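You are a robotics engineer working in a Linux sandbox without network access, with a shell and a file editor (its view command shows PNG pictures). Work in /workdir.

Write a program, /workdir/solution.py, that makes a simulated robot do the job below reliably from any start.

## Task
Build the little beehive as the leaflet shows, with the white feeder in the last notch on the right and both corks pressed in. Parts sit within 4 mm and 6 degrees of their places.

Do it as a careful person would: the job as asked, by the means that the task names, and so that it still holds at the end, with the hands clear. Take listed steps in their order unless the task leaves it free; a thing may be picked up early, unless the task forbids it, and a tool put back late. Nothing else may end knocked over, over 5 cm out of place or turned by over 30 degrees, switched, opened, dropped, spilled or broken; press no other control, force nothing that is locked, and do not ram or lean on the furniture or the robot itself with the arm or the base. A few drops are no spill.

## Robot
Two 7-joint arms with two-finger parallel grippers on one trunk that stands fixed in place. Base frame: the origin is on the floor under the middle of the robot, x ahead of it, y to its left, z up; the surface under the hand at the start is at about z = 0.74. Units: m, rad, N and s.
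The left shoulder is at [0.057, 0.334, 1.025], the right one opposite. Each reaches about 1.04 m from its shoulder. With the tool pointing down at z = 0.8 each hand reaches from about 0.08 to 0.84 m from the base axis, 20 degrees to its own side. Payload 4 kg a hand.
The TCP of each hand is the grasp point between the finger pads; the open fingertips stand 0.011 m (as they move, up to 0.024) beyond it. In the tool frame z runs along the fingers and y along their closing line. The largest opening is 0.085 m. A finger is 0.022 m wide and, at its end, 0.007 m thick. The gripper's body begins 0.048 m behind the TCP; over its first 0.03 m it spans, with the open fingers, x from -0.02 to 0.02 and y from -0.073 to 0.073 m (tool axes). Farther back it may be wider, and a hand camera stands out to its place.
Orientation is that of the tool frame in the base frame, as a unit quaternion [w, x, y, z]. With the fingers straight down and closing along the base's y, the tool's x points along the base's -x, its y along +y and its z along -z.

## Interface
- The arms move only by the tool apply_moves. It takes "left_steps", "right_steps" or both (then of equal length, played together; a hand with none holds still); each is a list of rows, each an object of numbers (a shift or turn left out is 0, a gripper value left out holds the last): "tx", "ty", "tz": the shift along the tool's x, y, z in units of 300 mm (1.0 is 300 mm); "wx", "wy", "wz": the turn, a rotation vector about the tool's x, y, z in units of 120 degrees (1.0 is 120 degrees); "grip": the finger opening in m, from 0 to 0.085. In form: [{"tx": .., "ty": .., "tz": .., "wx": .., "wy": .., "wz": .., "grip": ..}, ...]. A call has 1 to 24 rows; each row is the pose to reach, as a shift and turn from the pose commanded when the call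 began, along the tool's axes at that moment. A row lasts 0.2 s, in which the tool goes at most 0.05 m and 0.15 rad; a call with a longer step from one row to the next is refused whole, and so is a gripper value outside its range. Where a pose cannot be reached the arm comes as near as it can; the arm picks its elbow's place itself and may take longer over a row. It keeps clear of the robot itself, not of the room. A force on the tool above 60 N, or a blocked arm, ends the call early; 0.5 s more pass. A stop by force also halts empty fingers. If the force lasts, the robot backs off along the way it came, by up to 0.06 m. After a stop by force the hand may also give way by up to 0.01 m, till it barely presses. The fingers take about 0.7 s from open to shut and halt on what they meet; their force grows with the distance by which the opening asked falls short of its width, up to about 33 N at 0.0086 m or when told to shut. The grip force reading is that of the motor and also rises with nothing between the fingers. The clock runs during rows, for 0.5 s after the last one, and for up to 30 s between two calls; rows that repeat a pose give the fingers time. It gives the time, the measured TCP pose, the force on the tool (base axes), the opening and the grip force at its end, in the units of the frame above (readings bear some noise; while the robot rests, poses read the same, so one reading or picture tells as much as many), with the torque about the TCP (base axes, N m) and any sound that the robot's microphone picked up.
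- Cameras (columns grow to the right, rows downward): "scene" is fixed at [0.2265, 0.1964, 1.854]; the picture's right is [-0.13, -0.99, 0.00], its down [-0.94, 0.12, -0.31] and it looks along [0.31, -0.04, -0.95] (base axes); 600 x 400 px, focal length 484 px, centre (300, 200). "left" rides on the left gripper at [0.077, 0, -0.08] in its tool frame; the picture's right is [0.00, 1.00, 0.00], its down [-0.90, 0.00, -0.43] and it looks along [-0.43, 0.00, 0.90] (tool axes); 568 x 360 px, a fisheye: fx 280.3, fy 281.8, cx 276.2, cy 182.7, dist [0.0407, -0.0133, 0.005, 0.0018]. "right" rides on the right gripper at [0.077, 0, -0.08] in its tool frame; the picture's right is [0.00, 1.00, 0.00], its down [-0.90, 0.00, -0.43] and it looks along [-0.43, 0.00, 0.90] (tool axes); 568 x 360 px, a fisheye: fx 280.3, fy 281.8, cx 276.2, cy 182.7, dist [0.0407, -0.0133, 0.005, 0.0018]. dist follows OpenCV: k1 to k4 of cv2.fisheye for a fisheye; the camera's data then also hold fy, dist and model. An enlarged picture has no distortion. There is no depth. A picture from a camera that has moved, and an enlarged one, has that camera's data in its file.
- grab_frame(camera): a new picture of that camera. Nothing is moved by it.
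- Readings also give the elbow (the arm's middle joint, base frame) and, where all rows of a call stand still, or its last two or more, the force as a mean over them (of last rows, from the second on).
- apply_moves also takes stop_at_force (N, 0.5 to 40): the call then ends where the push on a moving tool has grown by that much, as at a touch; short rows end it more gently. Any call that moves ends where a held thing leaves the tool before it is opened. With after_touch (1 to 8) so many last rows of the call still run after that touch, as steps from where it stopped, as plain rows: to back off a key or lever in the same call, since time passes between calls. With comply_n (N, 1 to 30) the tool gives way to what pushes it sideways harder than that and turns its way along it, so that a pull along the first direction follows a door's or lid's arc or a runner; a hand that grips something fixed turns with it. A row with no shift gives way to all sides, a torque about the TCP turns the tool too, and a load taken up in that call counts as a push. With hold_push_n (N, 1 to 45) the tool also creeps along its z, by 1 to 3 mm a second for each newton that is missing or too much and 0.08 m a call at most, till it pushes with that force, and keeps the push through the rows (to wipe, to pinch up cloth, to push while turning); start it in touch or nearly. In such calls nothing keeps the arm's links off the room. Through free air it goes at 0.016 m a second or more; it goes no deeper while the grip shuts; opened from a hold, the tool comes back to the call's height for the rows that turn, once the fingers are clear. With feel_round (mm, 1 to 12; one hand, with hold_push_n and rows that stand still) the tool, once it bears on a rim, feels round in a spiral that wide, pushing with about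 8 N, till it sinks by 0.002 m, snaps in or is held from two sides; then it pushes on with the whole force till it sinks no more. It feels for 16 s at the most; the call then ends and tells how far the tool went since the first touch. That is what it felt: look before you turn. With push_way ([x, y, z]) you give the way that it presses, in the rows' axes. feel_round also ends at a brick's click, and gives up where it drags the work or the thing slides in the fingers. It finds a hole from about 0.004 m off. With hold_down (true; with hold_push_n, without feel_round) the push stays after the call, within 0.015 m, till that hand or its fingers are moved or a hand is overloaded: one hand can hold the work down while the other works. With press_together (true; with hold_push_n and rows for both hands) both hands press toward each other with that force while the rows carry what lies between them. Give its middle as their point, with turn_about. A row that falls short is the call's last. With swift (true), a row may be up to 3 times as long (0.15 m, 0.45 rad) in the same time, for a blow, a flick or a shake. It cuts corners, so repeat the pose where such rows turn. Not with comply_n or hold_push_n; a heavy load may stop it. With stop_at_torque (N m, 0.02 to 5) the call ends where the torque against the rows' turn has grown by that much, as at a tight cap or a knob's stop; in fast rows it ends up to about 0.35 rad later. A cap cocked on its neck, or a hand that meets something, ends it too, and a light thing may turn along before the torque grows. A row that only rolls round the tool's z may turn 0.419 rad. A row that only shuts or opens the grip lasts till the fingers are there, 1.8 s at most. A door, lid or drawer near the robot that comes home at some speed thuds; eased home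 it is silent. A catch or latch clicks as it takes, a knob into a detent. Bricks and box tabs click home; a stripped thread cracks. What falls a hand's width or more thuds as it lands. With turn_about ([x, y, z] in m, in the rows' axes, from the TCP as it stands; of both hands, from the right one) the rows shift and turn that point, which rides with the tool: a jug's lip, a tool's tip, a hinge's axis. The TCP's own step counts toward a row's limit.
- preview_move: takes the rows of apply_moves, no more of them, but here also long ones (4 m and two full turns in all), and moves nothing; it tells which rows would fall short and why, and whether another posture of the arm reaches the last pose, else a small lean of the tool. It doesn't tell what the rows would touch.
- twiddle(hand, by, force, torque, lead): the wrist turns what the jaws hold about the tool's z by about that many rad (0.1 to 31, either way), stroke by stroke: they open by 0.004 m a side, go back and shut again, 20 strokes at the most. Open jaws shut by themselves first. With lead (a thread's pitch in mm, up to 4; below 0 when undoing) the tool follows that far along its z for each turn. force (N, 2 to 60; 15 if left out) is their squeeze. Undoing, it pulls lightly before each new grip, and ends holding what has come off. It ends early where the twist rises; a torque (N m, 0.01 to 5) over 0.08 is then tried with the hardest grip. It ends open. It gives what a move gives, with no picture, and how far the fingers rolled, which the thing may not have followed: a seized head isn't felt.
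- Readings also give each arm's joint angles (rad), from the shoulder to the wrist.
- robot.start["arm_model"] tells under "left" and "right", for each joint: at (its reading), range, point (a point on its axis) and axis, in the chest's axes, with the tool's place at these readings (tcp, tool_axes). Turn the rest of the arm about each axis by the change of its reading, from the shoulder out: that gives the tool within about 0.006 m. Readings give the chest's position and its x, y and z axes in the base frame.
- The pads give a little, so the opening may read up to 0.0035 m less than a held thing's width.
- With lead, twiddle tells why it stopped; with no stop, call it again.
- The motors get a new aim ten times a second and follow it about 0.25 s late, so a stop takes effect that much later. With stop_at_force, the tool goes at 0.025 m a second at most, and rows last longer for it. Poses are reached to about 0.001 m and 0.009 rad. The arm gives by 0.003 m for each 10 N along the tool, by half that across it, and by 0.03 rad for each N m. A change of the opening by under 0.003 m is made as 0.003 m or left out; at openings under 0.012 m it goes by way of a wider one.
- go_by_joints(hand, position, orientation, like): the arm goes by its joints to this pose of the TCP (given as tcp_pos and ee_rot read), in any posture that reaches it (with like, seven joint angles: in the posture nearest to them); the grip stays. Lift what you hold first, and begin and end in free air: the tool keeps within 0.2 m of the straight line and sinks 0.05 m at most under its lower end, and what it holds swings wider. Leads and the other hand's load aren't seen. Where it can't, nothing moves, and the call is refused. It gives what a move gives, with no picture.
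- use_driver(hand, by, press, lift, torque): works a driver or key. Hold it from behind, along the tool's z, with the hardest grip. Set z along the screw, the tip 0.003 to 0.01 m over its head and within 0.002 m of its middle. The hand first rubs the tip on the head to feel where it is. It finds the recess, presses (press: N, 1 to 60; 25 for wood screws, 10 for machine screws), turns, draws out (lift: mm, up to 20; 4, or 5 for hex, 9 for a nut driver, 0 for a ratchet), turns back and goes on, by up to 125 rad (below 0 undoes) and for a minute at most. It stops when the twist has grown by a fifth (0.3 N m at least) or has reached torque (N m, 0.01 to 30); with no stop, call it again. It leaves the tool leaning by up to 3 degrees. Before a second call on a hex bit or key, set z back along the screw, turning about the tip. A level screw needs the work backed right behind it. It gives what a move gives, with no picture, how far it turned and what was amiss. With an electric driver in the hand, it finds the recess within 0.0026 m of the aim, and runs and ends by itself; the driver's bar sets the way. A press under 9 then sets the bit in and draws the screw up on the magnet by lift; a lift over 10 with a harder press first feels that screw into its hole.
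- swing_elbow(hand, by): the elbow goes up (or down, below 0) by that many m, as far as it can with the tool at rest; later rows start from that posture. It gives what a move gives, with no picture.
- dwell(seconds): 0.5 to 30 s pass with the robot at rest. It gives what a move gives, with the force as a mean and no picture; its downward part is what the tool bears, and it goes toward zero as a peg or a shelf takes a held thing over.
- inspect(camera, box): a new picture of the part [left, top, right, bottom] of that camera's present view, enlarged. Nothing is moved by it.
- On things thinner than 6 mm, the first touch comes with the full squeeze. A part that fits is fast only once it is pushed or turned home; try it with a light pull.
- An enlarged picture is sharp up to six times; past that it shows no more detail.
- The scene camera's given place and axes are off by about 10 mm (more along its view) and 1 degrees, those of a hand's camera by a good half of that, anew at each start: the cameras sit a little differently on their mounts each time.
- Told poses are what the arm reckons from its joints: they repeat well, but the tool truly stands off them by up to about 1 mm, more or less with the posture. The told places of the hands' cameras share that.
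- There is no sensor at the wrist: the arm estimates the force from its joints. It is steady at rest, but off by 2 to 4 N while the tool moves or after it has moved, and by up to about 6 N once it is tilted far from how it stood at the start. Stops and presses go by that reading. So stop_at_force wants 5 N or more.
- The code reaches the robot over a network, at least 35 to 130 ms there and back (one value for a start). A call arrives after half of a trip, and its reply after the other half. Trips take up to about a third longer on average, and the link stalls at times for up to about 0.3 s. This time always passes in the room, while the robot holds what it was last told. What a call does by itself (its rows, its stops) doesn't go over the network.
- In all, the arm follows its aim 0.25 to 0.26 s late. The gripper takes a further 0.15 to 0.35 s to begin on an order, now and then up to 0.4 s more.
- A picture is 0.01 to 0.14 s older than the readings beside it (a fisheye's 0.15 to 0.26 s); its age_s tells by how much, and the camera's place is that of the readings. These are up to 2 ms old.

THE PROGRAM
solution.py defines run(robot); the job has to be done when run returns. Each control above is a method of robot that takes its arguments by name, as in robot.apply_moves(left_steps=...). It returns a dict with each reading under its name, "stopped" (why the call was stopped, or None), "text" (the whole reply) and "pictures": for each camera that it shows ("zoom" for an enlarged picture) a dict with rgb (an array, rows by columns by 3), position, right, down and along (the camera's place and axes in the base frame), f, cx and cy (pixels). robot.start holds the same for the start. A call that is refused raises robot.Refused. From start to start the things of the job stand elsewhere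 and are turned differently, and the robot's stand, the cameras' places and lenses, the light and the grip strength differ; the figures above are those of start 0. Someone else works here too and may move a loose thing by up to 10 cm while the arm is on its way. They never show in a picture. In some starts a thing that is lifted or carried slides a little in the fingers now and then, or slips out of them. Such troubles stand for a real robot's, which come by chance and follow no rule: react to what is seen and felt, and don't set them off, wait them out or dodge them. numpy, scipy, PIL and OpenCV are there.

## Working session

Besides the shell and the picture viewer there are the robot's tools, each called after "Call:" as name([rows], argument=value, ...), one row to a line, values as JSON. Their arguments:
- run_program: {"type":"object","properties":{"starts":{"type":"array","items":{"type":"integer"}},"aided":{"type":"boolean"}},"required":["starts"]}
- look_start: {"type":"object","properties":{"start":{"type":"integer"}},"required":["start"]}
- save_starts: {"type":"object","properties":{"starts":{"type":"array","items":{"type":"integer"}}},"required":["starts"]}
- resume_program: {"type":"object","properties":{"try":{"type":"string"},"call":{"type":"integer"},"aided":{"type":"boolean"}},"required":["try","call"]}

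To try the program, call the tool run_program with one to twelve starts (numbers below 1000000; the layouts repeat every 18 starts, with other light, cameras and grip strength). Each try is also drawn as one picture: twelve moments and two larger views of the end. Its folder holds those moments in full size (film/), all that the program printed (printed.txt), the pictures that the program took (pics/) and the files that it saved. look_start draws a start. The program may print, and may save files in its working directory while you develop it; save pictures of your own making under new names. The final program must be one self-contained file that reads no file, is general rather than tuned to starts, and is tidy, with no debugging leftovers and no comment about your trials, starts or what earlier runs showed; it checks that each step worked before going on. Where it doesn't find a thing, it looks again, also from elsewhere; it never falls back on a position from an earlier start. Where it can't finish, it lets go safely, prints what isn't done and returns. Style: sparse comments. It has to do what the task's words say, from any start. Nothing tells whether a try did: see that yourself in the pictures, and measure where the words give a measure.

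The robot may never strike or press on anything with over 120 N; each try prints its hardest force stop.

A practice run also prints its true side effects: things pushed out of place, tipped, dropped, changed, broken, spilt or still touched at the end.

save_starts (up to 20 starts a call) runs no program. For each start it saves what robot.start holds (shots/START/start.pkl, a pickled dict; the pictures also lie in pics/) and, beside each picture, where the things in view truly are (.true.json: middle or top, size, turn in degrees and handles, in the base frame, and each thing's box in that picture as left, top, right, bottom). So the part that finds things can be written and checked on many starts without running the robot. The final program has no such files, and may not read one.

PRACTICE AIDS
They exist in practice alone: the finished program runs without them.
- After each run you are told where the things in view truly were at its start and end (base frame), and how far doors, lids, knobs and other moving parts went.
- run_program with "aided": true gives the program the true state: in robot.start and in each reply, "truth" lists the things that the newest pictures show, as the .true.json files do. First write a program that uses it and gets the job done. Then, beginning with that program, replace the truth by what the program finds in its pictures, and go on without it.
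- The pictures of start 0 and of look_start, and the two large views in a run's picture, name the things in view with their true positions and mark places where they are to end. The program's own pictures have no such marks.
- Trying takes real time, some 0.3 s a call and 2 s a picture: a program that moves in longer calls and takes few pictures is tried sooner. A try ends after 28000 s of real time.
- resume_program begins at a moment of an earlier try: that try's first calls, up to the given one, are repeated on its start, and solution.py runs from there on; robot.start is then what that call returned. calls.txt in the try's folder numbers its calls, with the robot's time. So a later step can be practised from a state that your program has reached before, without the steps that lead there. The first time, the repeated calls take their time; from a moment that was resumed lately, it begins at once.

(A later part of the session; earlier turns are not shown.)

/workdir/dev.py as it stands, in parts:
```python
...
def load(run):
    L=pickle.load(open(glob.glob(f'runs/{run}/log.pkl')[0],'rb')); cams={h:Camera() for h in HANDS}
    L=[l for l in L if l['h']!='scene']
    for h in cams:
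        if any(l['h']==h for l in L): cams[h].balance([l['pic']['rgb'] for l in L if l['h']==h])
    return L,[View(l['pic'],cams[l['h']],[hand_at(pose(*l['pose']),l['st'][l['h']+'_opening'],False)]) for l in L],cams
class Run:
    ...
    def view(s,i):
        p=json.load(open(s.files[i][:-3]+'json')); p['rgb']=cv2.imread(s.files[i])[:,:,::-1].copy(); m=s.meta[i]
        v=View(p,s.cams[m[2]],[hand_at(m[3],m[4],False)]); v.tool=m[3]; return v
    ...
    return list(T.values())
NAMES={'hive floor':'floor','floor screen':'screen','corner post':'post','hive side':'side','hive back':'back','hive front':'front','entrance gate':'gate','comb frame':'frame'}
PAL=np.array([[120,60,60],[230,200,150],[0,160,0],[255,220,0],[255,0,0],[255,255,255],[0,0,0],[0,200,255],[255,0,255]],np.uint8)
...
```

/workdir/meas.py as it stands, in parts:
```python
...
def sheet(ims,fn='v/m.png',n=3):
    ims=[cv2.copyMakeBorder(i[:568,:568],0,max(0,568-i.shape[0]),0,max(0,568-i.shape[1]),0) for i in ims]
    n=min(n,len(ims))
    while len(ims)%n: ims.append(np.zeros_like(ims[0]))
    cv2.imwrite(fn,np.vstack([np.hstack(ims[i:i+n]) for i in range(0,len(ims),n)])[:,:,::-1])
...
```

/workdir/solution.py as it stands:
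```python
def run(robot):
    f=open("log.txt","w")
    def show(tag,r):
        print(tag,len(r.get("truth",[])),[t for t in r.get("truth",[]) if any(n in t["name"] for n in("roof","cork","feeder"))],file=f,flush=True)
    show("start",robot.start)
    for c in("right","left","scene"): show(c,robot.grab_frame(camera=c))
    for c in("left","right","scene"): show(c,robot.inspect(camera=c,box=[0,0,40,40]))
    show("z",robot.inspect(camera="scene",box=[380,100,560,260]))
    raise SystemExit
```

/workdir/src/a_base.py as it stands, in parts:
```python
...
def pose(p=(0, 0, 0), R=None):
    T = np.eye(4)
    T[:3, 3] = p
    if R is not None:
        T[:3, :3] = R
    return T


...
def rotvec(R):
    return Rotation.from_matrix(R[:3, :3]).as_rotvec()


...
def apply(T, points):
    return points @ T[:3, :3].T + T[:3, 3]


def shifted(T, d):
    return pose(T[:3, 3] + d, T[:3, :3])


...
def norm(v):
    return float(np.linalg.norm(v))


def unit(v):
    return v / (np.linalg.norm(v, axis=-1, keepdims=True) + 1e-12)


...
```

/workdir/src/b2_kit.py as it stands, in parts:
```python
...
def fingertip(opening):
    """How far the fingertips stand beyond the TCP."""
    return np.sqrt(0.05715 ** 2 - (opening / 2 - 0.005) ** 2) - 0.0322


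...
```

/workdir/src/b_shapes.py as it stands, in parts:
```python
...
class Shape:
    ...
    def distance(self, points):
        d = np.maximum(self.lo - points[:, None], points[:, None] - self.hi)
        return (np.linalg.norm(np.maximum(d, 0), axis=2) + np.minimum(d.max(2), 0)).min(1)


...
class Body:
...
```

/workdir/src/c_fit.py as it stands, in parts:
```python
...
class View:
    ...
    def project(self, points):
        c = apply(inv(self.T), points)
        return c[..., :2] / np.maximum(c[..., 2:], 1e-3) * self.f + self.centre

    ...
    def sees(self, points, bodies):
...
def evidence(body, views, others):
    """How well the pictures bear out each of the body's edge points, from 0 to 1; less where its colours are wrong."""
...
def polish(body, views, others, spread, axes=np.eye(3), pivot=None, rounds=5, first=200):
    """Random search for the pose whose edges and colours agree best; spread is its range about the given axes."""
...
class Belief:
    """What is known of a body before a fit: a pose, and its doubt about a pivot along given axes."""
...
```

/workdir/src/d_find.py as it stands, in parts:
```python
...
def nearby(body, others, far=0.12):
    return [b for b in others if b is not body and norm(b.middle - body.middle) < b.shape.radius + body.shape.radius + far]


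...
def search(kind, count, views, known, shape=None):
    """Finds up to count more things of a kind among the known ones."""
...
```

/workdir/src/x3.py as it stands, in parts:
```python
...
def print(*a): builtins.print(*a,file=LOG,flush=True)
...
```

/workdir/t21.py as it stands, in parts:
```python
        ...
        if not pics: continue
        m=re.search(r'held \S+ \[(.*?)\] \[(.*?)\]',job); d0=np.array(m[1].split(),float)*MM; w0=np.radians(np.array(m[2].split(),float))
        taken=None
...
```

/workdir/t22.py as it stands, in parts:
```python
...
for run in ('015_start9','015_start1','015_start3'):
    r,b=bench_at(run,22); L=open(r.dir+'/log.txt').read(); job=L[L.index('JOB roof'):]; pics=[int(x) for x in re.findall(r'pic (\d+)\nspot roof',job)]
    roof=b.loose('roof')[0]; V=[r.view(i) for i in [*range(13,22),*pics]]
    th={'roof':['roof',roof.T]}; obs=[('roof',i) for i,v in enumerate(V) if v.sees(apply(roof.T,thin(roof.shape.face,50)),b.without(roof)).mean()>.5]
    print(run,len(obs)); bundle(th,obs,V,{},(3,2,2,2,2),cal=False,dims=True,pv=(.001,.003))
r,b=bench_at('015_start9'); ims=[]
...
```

View /workdir/v/m.png

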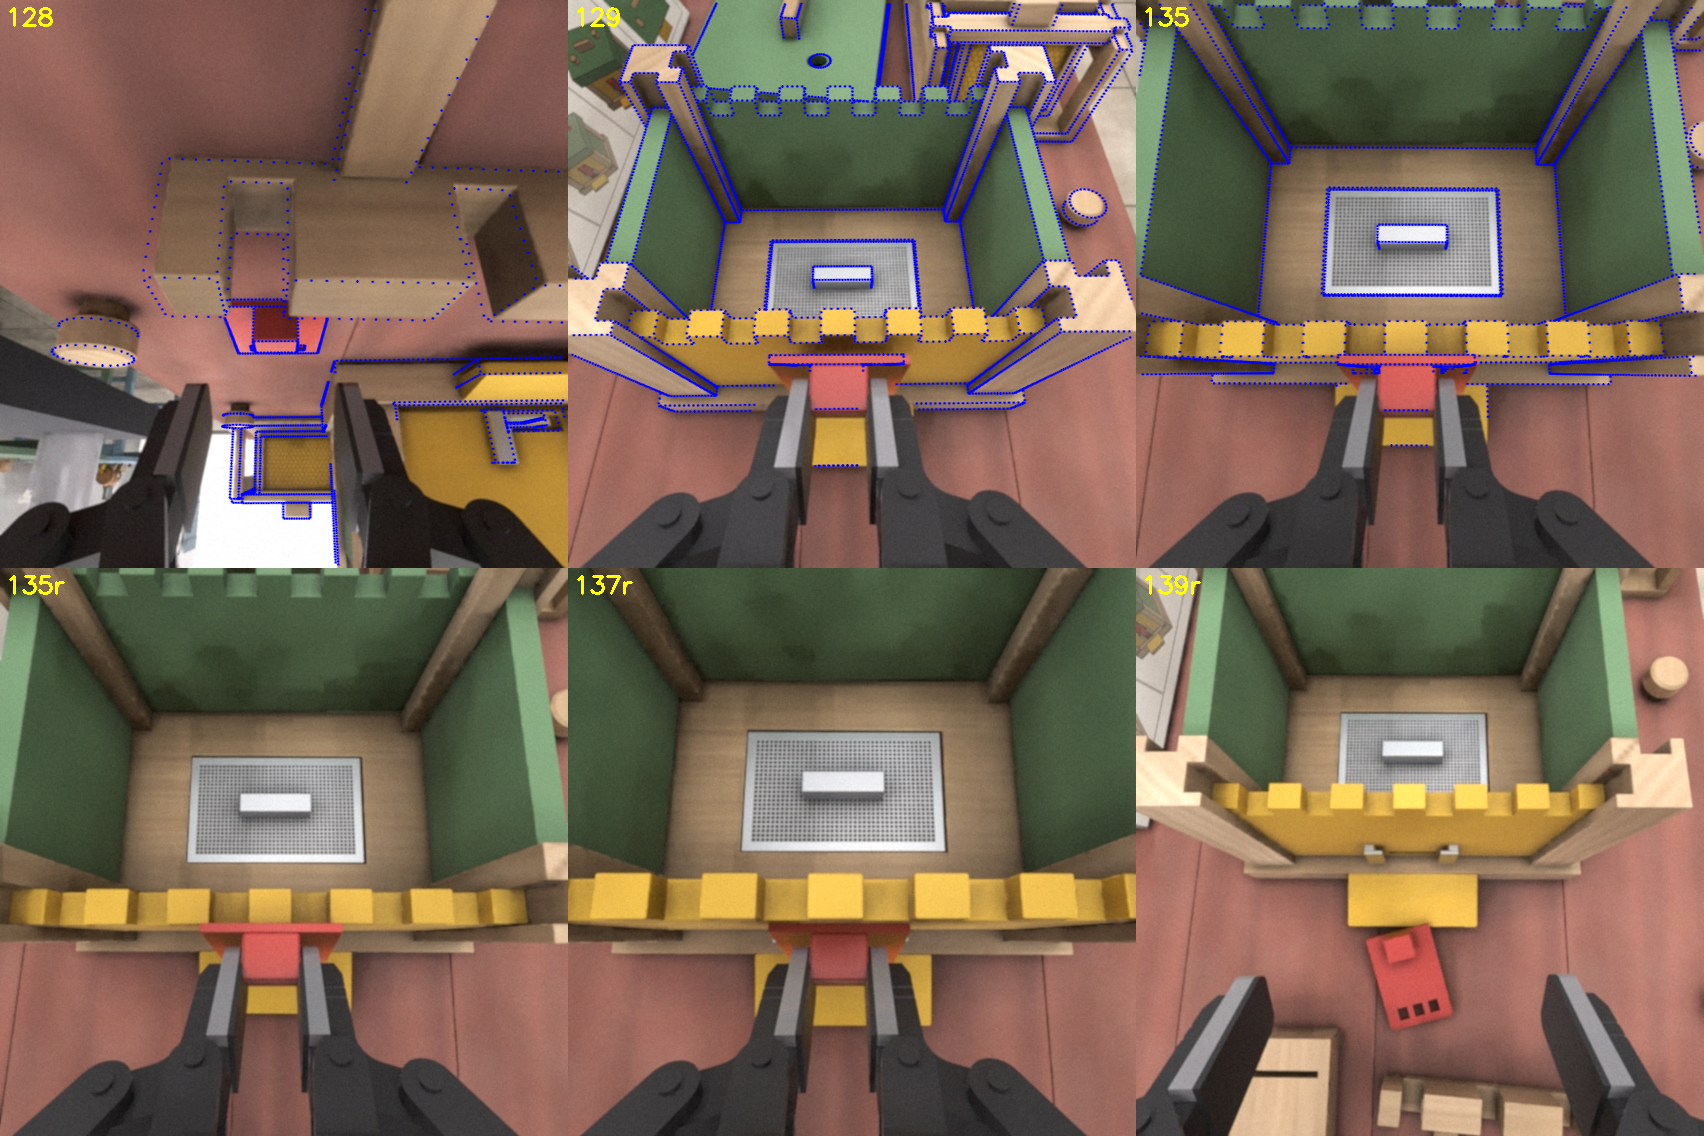

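```bash
cd /workdir; cat > ih.py <<'EOF'
# in-hand dataset: list of carries, each a list of sights with truth
exec(open('dev.py').read())
import re
def carries(run):
    r=Run(run); L=open(r.dir+'/log.txt').read().split('\nJOB ')[1:]; S={k[0]:k[2] for k in r.K if k[1]=='scene'}
    for job in L:
        kind=job.split()[0]; pics=[int(x) for x in re.findall(r'pic (\d+)\n(?:SLID.*\n)?(?:   host.*\n)?   held',job)]
        if not pics or kind not in NAMES.values(): continue
        head=job.split('\n')[0]; to=re.search(r' to (\w+)',head)[1]; width=float(re.search(r'(?:left|right) \S+ (\S+)',head)[1])
        m=re.search(r'held \S+ \[(.*?)\] \[(.*?)\]',job); d0=np.array(m[1].split(),float)*MM; w0=np.radians(np.array(m[2].split(),float))
        out=[]; taken=None
        for p in pics:
            tool=r.meta[p][3]; B=[Body(k,T) for k,T in S[p]]; part=min([b for b in B if b.kind==kind],key=lambda b:b.shape.distance(apply(inv(b.T),apply(tool,.015*EZ))[None])[0])
            if taken is None: taken=inv(tool)@pose(part.T[:3,3]-d0,rot(-w0)@part.T[:3,:3])
            tr=r.meta[p][5]; t=min([t for t in tr if NAMES.get(t['name'])==kind],key=lambda t:norm(part.middle-t['centre']))
            fl=[b for b in B if b.kind=='floor'][0]; bias=(fl.middle-[t for t in tr if t['name']=='hive floor'][0]['centre'])*[1,1,0]
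            out.append(dict(p=p,tool=tool,part=part,others=[b for b in B if b is not part],c=np.array(t['centre'])+bias,tilt=t['tilt']))
        yield r,kind,to,width,taken,out
def err(part,s):
    tilt=np.degrees(np.arccos(min(1,abs(part.T[2,2])))); return np.r_[(part.middle-s['c'])*1000,tilt-min(s['tilt'],180-s['tilt'])]
if __name__=='__main__' and sys.argv[0]=='ih.py':
  for run in sys.argv[1:]:
    for r,kind,to,width,taken,S in carries(run):
        E=np.array([err(s['part'],s) for s in S]); E0=np.array([err(s['part'].put(s['tool']@taken),s) for s in S]); w=np.abs(E).max(1).argmax()
        if to in('floor','front') and (np.abs(E).max()>2.5 or np.abs(E0).max()>2.5) or kind=='gate': print(run[2:],kind,to,S[0]['p'],'blind',E0[0].round(0),'fit first',E[0].round(0),'worst',S[w]['p'],E[w].round(0))
EOF
timeout 500 python3 ih.py 015_start{0,1,3,9} 014_start{2,7,8,14} | tr -s ' '
```

```text
5_start0 gate table 24 blind [-1. 1. -0. 1.] fit first [-1. 1. 0. 0.] worst 27 [-2. 1. -0. 0.]
5_start0 post floor 40 blind [-0. 1. -3. 0.] fit first [-1. 1. -2. 1.] worst 40 [-1. 1. -2. 1.]
5_start0 post floor 65 blind [-2. 0. 2. -1.] fit first [-1. -0. -1. -0.] worst 65 [-1. -0. -1. -0.]
5_start0 back floor 104 blind [-2. 2. -2. 0.] fit first [-2. 2. -2. 0.] worst 106 [-2. 1. -1. 0.]
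5_start0 gate front 129 blind [-1. 1. -1. -1.] fit first [ -0. -11. -8. 14.] worst 135 [ -0. -8. -8. -14.]
5_start0 gate table 147 blind [-2. 1. -1. -0.] fit first [-1. 3. -4. -2.] worst 148 [-0. 3. -5. 2.]
5_start0 gate front 153 blind [-1. 1. -0. 1.] fit first [-1. 0. -1. 1.] worst 159 [ -1. -8. -7. -15.]
5_start0 gate table 169 blind [-2. 1. -1. -0.] fit first [-2. 1. -1. -0.] worst 169 [-2. 1. -1. -0.]
5_start0 gate front 175 blind [-1. -1. -0. 0.] fit first [-1. -0. -1. 0.] worst 176 [-1. -7. -3. 11.]
5_start0 frame floor 213 blind [-2. -1. 8. 0.] fit first [-1. 3. -2. 0.] worst 213 [-1. 3. -2. 0.]
5_start0 frame floor 223 blind [-1. 2. 8. 0.] fit first [-1. 0. 0. 0.] worst 227 [-1. -0. 1. 0.]
5_start1 gate strip 24 blind [ 0. -0. 0. 0.] fit first [1. 0. 1. 0.] worst 24 [1. 0. 1. 0.]
5_start1 side floor 79 blind [-1. -1. -0. 0.] fit first [-1. -0. 0. 0.] worst 90 [-5. 1. -0. -1.]
5_start1 front floor 122 blind [-1. 0. 4. -1.] fit first [-0. 1. 3. -0.] worst 122 [-0. 1. 3. -0.]
5_start1 gate front 136 blind [-2. 0. 1. -2.] fit first [ 0. 0. 0. -1.] worst 144 [ 3. 0. -1. 1.]
5_start1 frame floor 148 blind [-1. -0. 7. -1.] fit first [-0. 0. 2. 1.] worst 148 [-0. 0. 2. 1.]
5_start1 frame floor 188 blind [-0. -0. 0. 0.] fit first [-1. -0. 0. 0.] worst 191 [-1. 0. 1. 0.]
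5_start3 gate rack 122 blind [ 1. -0. -0. -1.] fit first [ 0. -0. 0. -2.] worst 122 [ 0. -0. 0. -2.]
5_start3 gate front 134 blind [ 1. 1. -0. -1.] fit first [ 1. 0. -0. -1.] worst 145 [ 6. -0. -5. -3.]
5_start3 frame floor 158 blind [ 0. -0. 3. 0.] fit first [-0. -1. -0. 0.] worst 158 [-0. -1. -0. 0.]
5_start9 post floor 55 blind [ 1. -1. 2. -1.] fit first [ 0. 0. 1. -1.] worst 55 [ 0. 0. 1. -1.]
5_start9 gate table 116 blind [ 1. -1. -0. -0.] fit first [ 0. -0. -0. 0.] worst 121 [-0. -1. 0. 1.]
5_start9 gate strip 125 blind [ 1. 0. 6. -2.] fit first [ 1. -1. 0. -1.] worst 130 [ 0. -1. -0. -1.]
5_start9 gate front 134 blind [ 1. -0. -2. -1.] fit first [ 0. -0. -1. -0.] worst 137 [-2. 0. -1. 1.]
5_start9 frame floor 151 blind [ 0. -0. 7. 0.] fit first [1. 0. 1. 1.] worst 151 [1. 0. 1. 1.]
5_start9 frame floor 183 blind [0. 0. 7. 0.] fit first [1. 0. 2. 2.] worst 183 [1. 0. 2. 2.]
4_start2 back floor 88 blind [ 1. -0. 14. 0.] fit first [1. 0. 3. 0.] worst 88 [1. 0. 3. 0.]
4_start2 gate table 117 blind [ 1. 0. -0. -1.] fit first [ 0. 0. -0. -1.] worst 120 [ 0. 1. 0. -2.]
4_start2 gate rack 123 blind [ 1. 1. 4. -0.] fit first [ 0. -0. 1. -1.] worst 129 [-1. 0. 1. -1.]
4_start2 gate front 132 blind [ 2. 0. 1. -4.] fit first [ 1. 0. 0. -0.] worst 136 [ 2. -0. -1. 0.]
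4_start2 frame floor 151 blind [ 0. -0. 1. 0.] fit first [ 0. -0. 1. 0.] worst 154 [0. 0. 3. 1.]
4_start7 side floor 78 blind [ 1. -1. 2. 0.] fit first [ 1. -0. 3. 0.] worst 78 [ 1. -0. 3. 0.]
4_start7 gate rack 120 blind [ 1. -1. 2. -0.] fit first [-0. -0. 2. -1.] worst 120 [-0. -0. 2. -1.]
4_start7 gate front 128 blind [-0. -1. 1. 0.] fit first [ 0. -0. -0. 0.] worst 133 [ 1. -0. -1. -1.]
4_start8 post floor 65 blind [ 1. 0. 1. -0.] fit first [-0. 1. -0. -1.] worst 100 [ 3. 1. -2. -1.]
4_start8 gate rack 176 blind [-0. 1. -1. -0.] fit first [-1. 0. -1. 0.] worst 181 [-1. 0. -2. 1.]
4_start8 gate front 185 blind [ 1. -0. -0. 0.] fit first [ 1. -0. -0. -1.] worst 189 [ 1. -1. -1. -1.]
4_start14 screen floor 24 blind [0. 1. 9. 0.] fit first [-0. 0. 2. 0.] worst 27 [-0. 0. 2. 0.]
4_start14 post floor 31 blind [ 2. 1. 14. -1.] fit first [ 0. 1. 14. -0.] worst 31 [ 0. 1. 14. -0.]
4_start14 back floor 93 blind [ 1. -0. 18. 0.] fit first [ 1. 0. 18. 1.] worst 93 [ 1. 0. 18. 1.]
4_start14 gate strip 148 blind [ 2. 2. 1. -1.] fit first [ 1. 2. -0. -0.] worst 148 [ 1. 2. -0. -0.]
4_start14 gate front 156 blind [ 1. -0. -2. -2.] fit first [-0. 1. -1. -0.] worst 162 [-0. 2. -2. -1.]
```

```bash
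cd /workdir; cat > t23.py <<'EOF'
exec(open('ih.py').read())
rows=[]
for run in sys.argv[2:]:
    for r,kind,to,width,taken,S in carries(run):
        for s in (S if kind=='gate' else [S[0],S[len(S)//2],S[-1]]):
            v=r.view(s['p']); tool=s['tool']; part=s['part']; O=nearby(part,s['others']); pads=apply(tool,(fingertip(width)-.008)*EZ); C=[]
            def done(tag):
                fit([Belief(part,IN_HAND,tool[:3,:3],pads)],[v],O,(2,1.5,1,.7,.7)); m=evidence(part,[v],O)
                D=inv(tool)@part.T@inv(taken); P=apply(inv(tool),pads)
                C.append((tag,m.sum(),len(m),err(part,s),apply(D,P)-P,rotvec(D)[1],part.T))
            part.T=tool@taken; done(0)
            down=unit(tool[:3,:3]@(-tool[2,:3]*[1,0,1]))
            for d in(3,6,9,12,15,18,22):
                part.T=shifted(tool@taken,d*MM*down); done(1)
            for k in(1,2,3):
                part.T=tool@taken; polish(part,[v],O,SLIDES[k-1],tool[:3,:3],pads,4+k,800*k); done(2)
            rows.append((run,kind,to,s['p'],C))
pickle.dump(rows,open(sys.argv[1],'wb'))
EOF
(timeout 550 python3 t23.py /tmp/ih1.pkl 015_start{0,1,3,9} & timeout 550 python3 t23.py /tmp/ih2.pkl 014_start{2,7,8,14}; wait)
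cat > t24.py <<'EOF'
import pickle,numpy as np
np.set_printoptions(precision=1,suppress=True)
R=pickle.load(open('/tmp/ih1.pkl','rb'))+pickle.load(open('/tmp/ih2.pkl','rb'))
def bad(c): return max(np.abs(c[3][:3]).max(),abs(c[3][3]))
def test(name,score,show=False):
    E=[]
    for run,kind,to,p,C in R:
        c=max(C,key=lambda c:score(c,C)); E.append(bad(c))
        if show and bad(c)>3.2:
            o=min(C,key=bad); f=lambda c:f'[{c[0]} q{c[1]/(c[2]+8):.2f} n{c[2]} e{bad(c):.0f}]'; print('  ',run,kind,to,p,'h0',f(C[0]),'pick',f(c),c[4]*1000,round(np.degrees(c[5])),'best',f(o))
    E=np.array(E); print(name,len(E),'>2.5:',(E>2.5).sum(),'>3.2:',(E>3.2).sum(),'>5:',(E>5).sum())
for pen in(.04,.08,.12): test(f'mean {pen}',lambda c,C:c[1]/(c[2]+8)-pen*c[0]**.5)
for base in(.2,.3,.4):
  for pen in(.03,.06,.1): test(f'total {base} {pen}',lambda c,C:(c[1]-base*c[2])/(C[0][2]+8)-pen*c[0]**.5,(base,pen)==(.3,.06))
EOF
python3 t24.py
```

```text
mean 0.04 465 >2.5: 36 >3.2: 28 >5: 15
mean 0.08 465 >2.5: 26 >3.2: 19 >5: 9
mean 0.12 465 >2.5: 19 >3.2: 12 >5: 5
total 0.2 0.03 465 >2.5: 30 >3.2: 20 >5: 5
total 0.2 0.06 465 >2.5: 20 >3.2: 14 >5: 4
total 0.2 0.1 465 >2.5: 18 >3.2: 10 >5: 1
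total 0.3 0.03 465 >2.5: 30 >3.2: 21 >5: 7
   015_start0 gate front 138 h0 [0 q0.34 n138 e1] pick [1 q0.43 n131 e4] [-0.6  0.6  2.2] 0 best [0 q0.34 n138 e1]
   015_start0 gate table 147 h0 [0 q0.58 n137 e2] pick [2 q0.75 n119 e4] [-3.  0.  3.] -2 best [0 q0.58 n137 e2]
   015_start1 side floor 103 h0 [0 q0.78 n34 e0] pick [2 q0.81 n40 e6] [-5.7 -0.1 -0.5] 0 best [0 q0.78 n34 e0]
   015_start3 gate front 138 h0 [0 q0.70 n179 e1] pick [2 q0.80 n179 e3] [-4.   0.1  2.8] 3 best [0 q0.70 n179 e1]
   015_start3 gate front 144 h0 [0 q0.72 n145 e1] pick [2 q0.85 n136 e5] [-5.  -0.1  4.3] 3 best [0 q0.72 n145 e1]
   014_start2 gate front 135 h0 [0 q0.39 n136 e4] pick [2 q0.77 n157 e5] [-4.4 -0.1  4.2] 5 best [1 q0.72 n163 e4]
   014_start2 gate front 136 h0 [0 q0.40 n139 e4] pick [2 q0.76 n157 e5] [-3.9 -0.1  3.7] 5 best [1 q0.67 n171 e3]
   014_start2 gate front 137 h0 [0 q0.44 n133 e5] pick [1 q0.66 n142 e3] [ 1.  -0.1  2.7] 1 best [1 q0.66 n142 e3]
   014_start2 gate front 138 h0 [0 q0.41 n115 e3] pick [2 q0.77 n136 e4] [-3.5 -0.   3.5] 5 best [0 q0.41 n115 e3]
   014_start2 gate front 139 h0 [0 q0.51 n133 e2] pick [2 q0.88 n86 e4] [-4.2 -0.1  3.4] 6 best [0 q0.51 n133 e2]
   014_start2 frame floor 157 h0 [0 q0.74 n84 e3] pick [0 q0.74 n84 e3] [ 0.  -0.3  0.7] -1 best [1 q0.73 n87 e1]
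   014_start8 side floor 119 h0 [0 q0.82 n63 e1] pick [2 q0.80 n86 e3] [-0.4 -0.2  2.7] 3 best [0 q0.82 n63 e1]
   014_start14 side floor 81 h0 [0 q0.86 n77 e1] pick [2 q0.82 n102 e4] [0.2 0.3 3.6] 2 best [0 q0.86 n77 e1]
   014_start14 gate front 162 h0 [0 q0.39 n155 e1] pick [2 q0.84 n86 e6] [-4.8  0.2  5.4] 0 best [0 q0.39 n155 e1]
total 0.3 0.06 465 >2.5: 20 >3.2: 14 >5: 4
total 0.3 0.1 465 >2.5: 15 >3.2: 8 >5: 1
total 0.4 0.03 465 >2.5: 30 >3.2: 20 >5: 7
total 0.4 0.06 465 >2.5: 21 >3.2: 13 >5: 5
total 0.4 0.1 465 >2.5: 16 >3.2: 9 >5: 2
```

```bash
cd /workdir; cat > t25.py <<'EOF'
exec(open('dev.py').read())
R=pickle.load(open('/tmp/ih1.pkl','rb'))+pickle.load(open('/tmp/ih2.pkl','rb'))
def zoom(v,b,size=190,others=()):
    c=v.project(b.middle+b.T[:3,2]*0.0); k=568/size; M=np.array([[k,0,284-k*c[0]],[0,k,284-k*c[1]]]); im=cv2.warpAffine(v.rgb,M,(568,568),flags=cv2.INTER_CUBIC)
    P=apply(b.T,b.shape.edge)
    for u in v.project(P[v.sees(P,[b,*others])]): cv2.circle(im,tuple(((M@np.r_[u,1])*16).round().astype(int)),16,(0,0,255),-1,cv2.LINE_AA,4)
    return im
ims=[]
for run,p in(('014_start14',162),('015_start3',138),('014_start2',135)):
    C=[x for x in R if x[0]==run and x[3]==p][0][4]; v=Run(run).view(p); ims.append([zoom(v,Body('gate',c[6])) for c in (C[0],max(C,key=lambda c:c[1]-.3*c[2]))])
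sheet([x[0] for x in ims]+[x[1] for x in ims])
EOF
timeout 100 python3 t25.py; sed -n '/^def zoom/,/return im/p' t25.py >> dev.py
```

```text
(no output)
```

View /workdir/v/m.png

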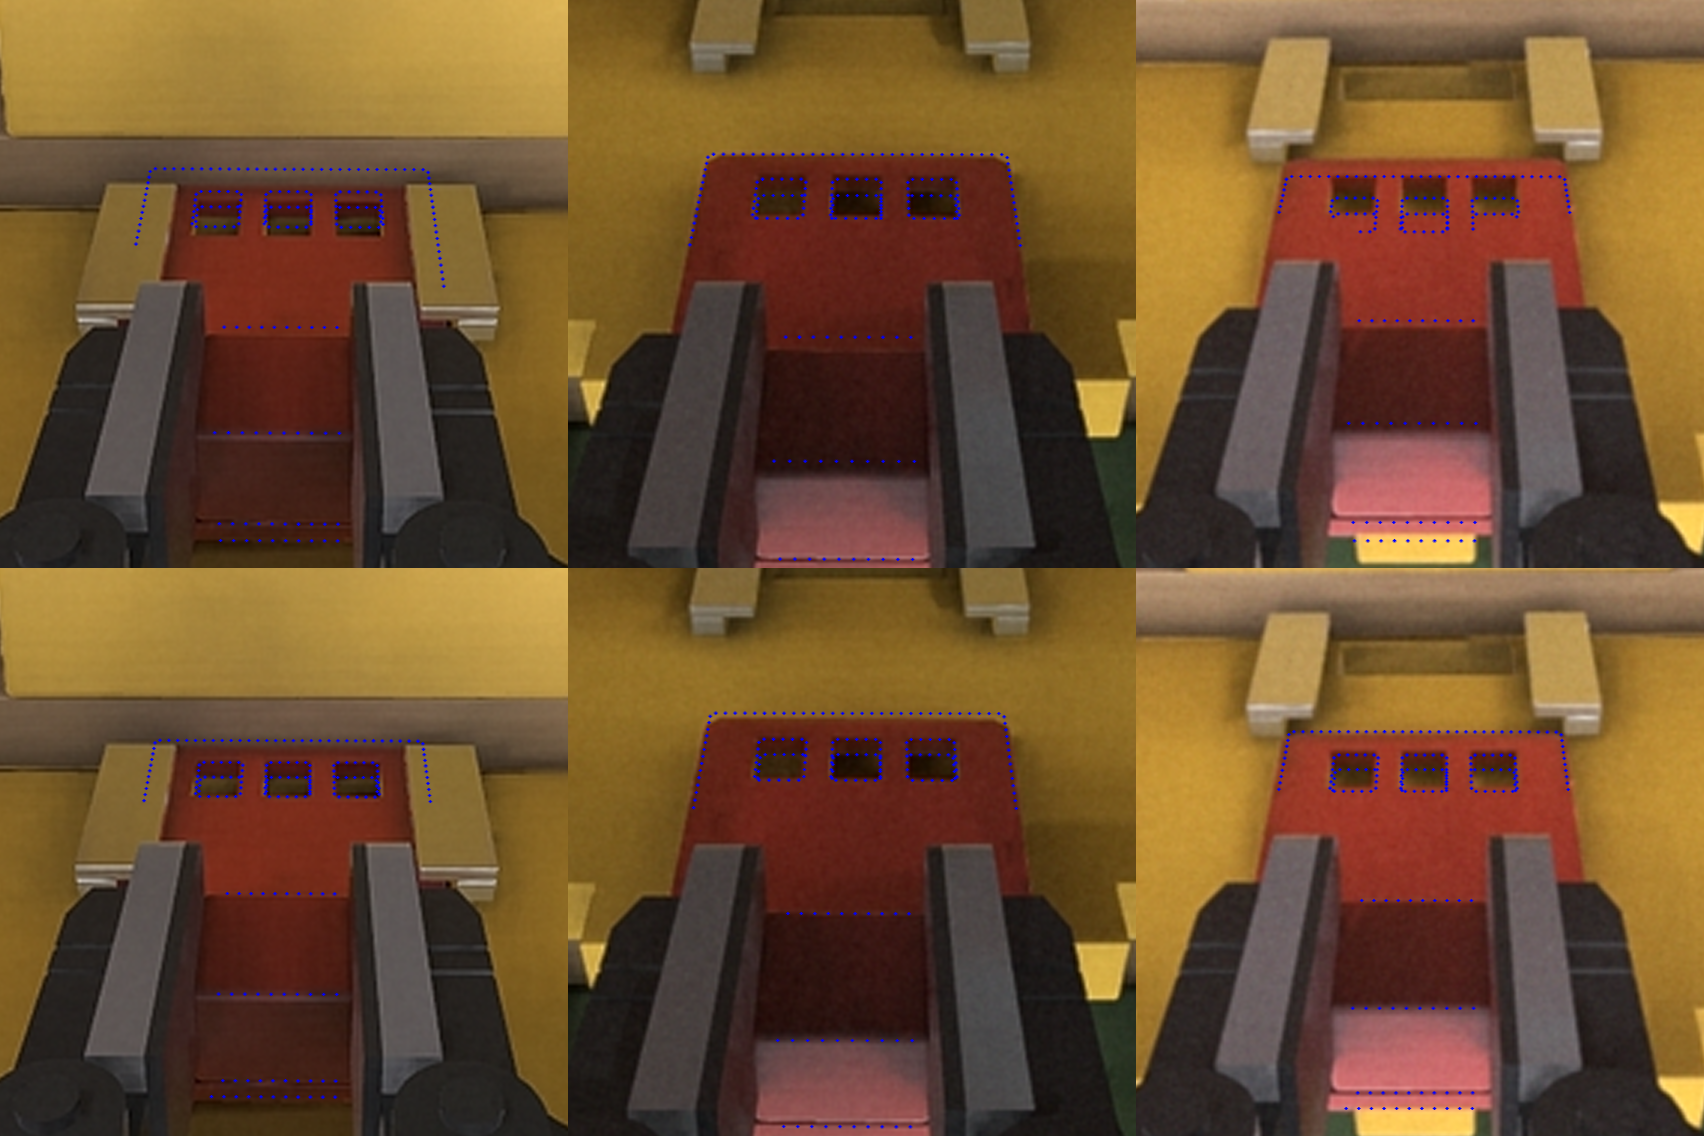

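```bash
cd /workdir && ls && cat build.sh && wc -l src/*.py && cat src/b2_kit.py
```

```text
__pycache__
build.sh
dev.py
ed.py
ih.py
lg.sh
meas.py
mock.py
mont.py
mounts.pkl
mounts0.pkl
ov.py
pics
runs
sheet.py
shots
solution.py
src
start0
t1.py
t10.py
t11.py
t12.py
t13.py
t14.py
t15.py
t16.py
t17.py
t18.py
t19.py
t2.py
t20.py
t21.py
t22.py
t23.py
t24.py
t25.py
t3.py
t4.py
t5.py
t6.py
t7.py
t8.py
t8b.py
t9.py
th0.pkl
tt.py
v
#!/bin/bash
# build.sh dev|final [modules]
mode=$1; shift
mods=${@:-a_base b_shapes b2_kit c_fit d_find e_arm f_bench g_plan h_build}
if [ $mode = dev ]; then (for m in $mods z_dev; do cat src/$m.py; done) > solution.py
else (for m in $mods; do cat src/$m.py; done) | grep -v '# DEV' > solution.py; fi
python3 -m py_compile solution.py && wc -l solution.py
    95 src/a_base.py
    81 src/b2_kit.py
   163 src/b_shapes.py
   368 src/c_fit.py
   248 src/d_find.py
    85 src/dev0.py
   230 src/e_arm.py
   134 src/f_bench.py
    62 src/f_survey.py
   220 src/g_plan.py
   337 src/h_build.py
    19 src/m0.py
    27 src/x1.py
    27 src/x2.py
    41 src/x3.py
    16 src/x4.py
    23 src/z_dev.py
  2176 total
CORNERS = ((1, 1), (-1, 1), (-1, -1), (1, -1))
NOTCHES = (-70, -42, -14, 14, 42, 70)
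DECK = 26
STRIP_SOCKETS, STRIP_SLOT = (-120, -58, 4, 66), 124


def kit():
    teeth = [(around(x, 6.8), 7, (90, 101)) for x in NOTCHES]
    sockets = [(around(97 * a, 8.35), around(68 * b, 8.35), (11, 27)) for a, b in CORNERS]
    grooves = [((-16, -8), (-3.5, 9.5), 200), ((-3.5, 9.5), (-16, -8), 200)]
    slots = [(99, around(y, 6.9), (6, 40)) for y in (-75, -25, 25, 75)]

    def hanger(colour, holes=()):
        ends = [((6 * a, 12 * a), (64 * b, 78 * b), 20) for a, b in CORNERS]
        return block(colour, 11, 77, (-9, 0), [*ends, *holes]) + block(colour, 5.9, 15.8, (0, 16.5))

    def disc(r, z):
        return [box for a in (0.3, PI / 4, PI / 2 - 0.3) for box in block(WOOD, r * np.cos(a), r * np.sin(a), z)]
    return {
        "floor": Shape(block(WOOD, 118, 89, (0, DECK), [(56, 36, (21.5, 27)), (46, 26.5, 30), *sockets])
                       + block(YELLOW, 46, (-125, -89), (10, 18))),
        "screen": Shape(block(WHITE, 55, 35, (0, 3.4)) + block(WHITE, 21, 5.5, (3.4, 17)), pitch=2),
        "post": Shape(block(WOOD, 15, 15, (0, 120), grooves) + block(WOOD, 8, 8, (-14, 0)), pitch=2),
        "side": Shape(block(GREEN, 59.4, 6, (0, 100)), pitch=2),
        "back": Shape(block(GREEN, 88.4, 6, (0, 100), teeth)),
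        "front": Shape(block(YELLOW, 88.4, 6, (0, 100), [*teeth, (16, 7, (4, 16))])
                       + block(YELLOW | WOOD | WHITE, 29, (-12, -6), (4, 33.5), [(18, 20, 40), (23.2, 10, 40)])),
        "gate": Shape(block(RED, 22.5, (-3.1, 0), (0, 68), [(around(x, 3.55), 9, (6, 14.8)) for x in (-11, 0, 11)])
                      + block(RED, 8.9, (-17.6, -3.1), (51.2, 67.2)), pitch=1.5),
        "frame": Shape(hanger(WOOD) + block(WOOD, 7.7, 50, (-80, -9), [(9, 44, (-74, 0))])
                       + block(YELLOW, 2, 44, (-74, -9))),
        "feeder": Shape(hanger(WHITE, [(6.8, (20 * s, 43 * s), 30) for s in (1, -1)]) + block(WHITE, 10.5, 50, (-80, -9))),
        "roof": Shape(block(GREEN, 122, 93, (0, 34), [(114, 85, 26)]) + block(WOOD, 40, 8, (34, 54)),
                      rings=[(70 * s, 34 * s, 34, 10.3) for s in (1, -1)]),
        "cork": Shape(disc(14.8, (10.5, 21.2)) + disc(9.8, (0, 10.5)),
                      rings=[(0, 0, 21.2, 15), (0, 0, 10.5, 15)], pitch=2, round_=True),
        "strip": Shape(block(WOOD, 145, 30, (0, 30), [*((around(x, 8.7), 8.7, (15, 31)) for x in STRIP_SOCKETS),
                                                      (around(STRIP_SLOT, 2.1), 23.2, (8, 31))])),
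        "rack": Shape(block(WOOD, 55, 96, (0, 30), [(35, 99, 40), *slots]) + block(WOOD, 35, 58, (0, 6), [(40, 42, 9)])),
        "stand": Shape(block(WOOD, 125, 76, (0, 90), [(130, 66, (10, 99))])),
    }


SHAPES = kit()


def fingertip(opening):
    """How far the fingertips stand beyond the TCP."""
    return np.sqrt(0.05715 ** 2 - (opening / 2 - 0.005) ** 2) - 0.0322


@lru_cache(None)
def hand_shape(opening_mm, camera):
    half, tip = opening_mm / 2, fingertip(opening_mm * MM) / MM
    boxes = block(OTHER, 20, 43, (-100, -47)) + block(OTHER, 38, 38, (-300, -100))
    if camera:
        boxes += (block(OTHER, (-56, 96), 16, (-120, -80), [((-34, 60), 20, (-100, 0))])
                  + block(OTHER, (38, 80), 45, (-165, -132)) + block(OTHER, 50, 50, (-360, -250)))
    for s in (1, -1):
        boxes += (block(OTHER, 11, (s * half, s * (half + 7)), (tip - 38, tip - 2))
                  + block(OTHER, 9, (s * half, s * (half + 7)), (tip - 2, tip))
                  + block(OTHER, 7.5, (s * (half + 7), s * (half + 13)), (tip - 38, tip - 6))
                  + block(OTHER, 18, (s * half, s * (half + 16)), (-50, tip - 38))
                  + block(OTHER, 15, (s * (half + 16), s * (half + 34)), (tip - 56, tip - 41))
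                  + block(OTHER, 15, (s * (half + 16), s * (0.66 * half + 47)), (tip - 72, tip - 56))
                  + block(OTHER, 15, (s * 40, s * (0.27 * half + 62)), (-95, tip - 72)))
    shape = Shape(boxes, pitch=0)
    skin, slack = [], []
    for lo, hi in zip(shape.lo, shape.hi):
        pitch, extra = (0.006, 0) if hi[2] > -0.01 else (0.011, 0.002) if hi[2] > -0.09 else (0.02, 0.008)
        grid = np.stack(np.meshgrid(*[np.linspace(l, h, int((h - l) / pitch) + 2) for l, h in zip(lo, hi)]), -1)
        skin.append(grid[((grid == lo) | (grid == hi)).any(-1)])
        slack += [extra] * len(skin[-1])
    shape.skin, shape.slack = np.vstack(skin), np.array(slack)
    return shape


def hand_at(T, opening, camera=True):
    return Body("hand", T, hand_shape(round(opening / MM), camera))
```

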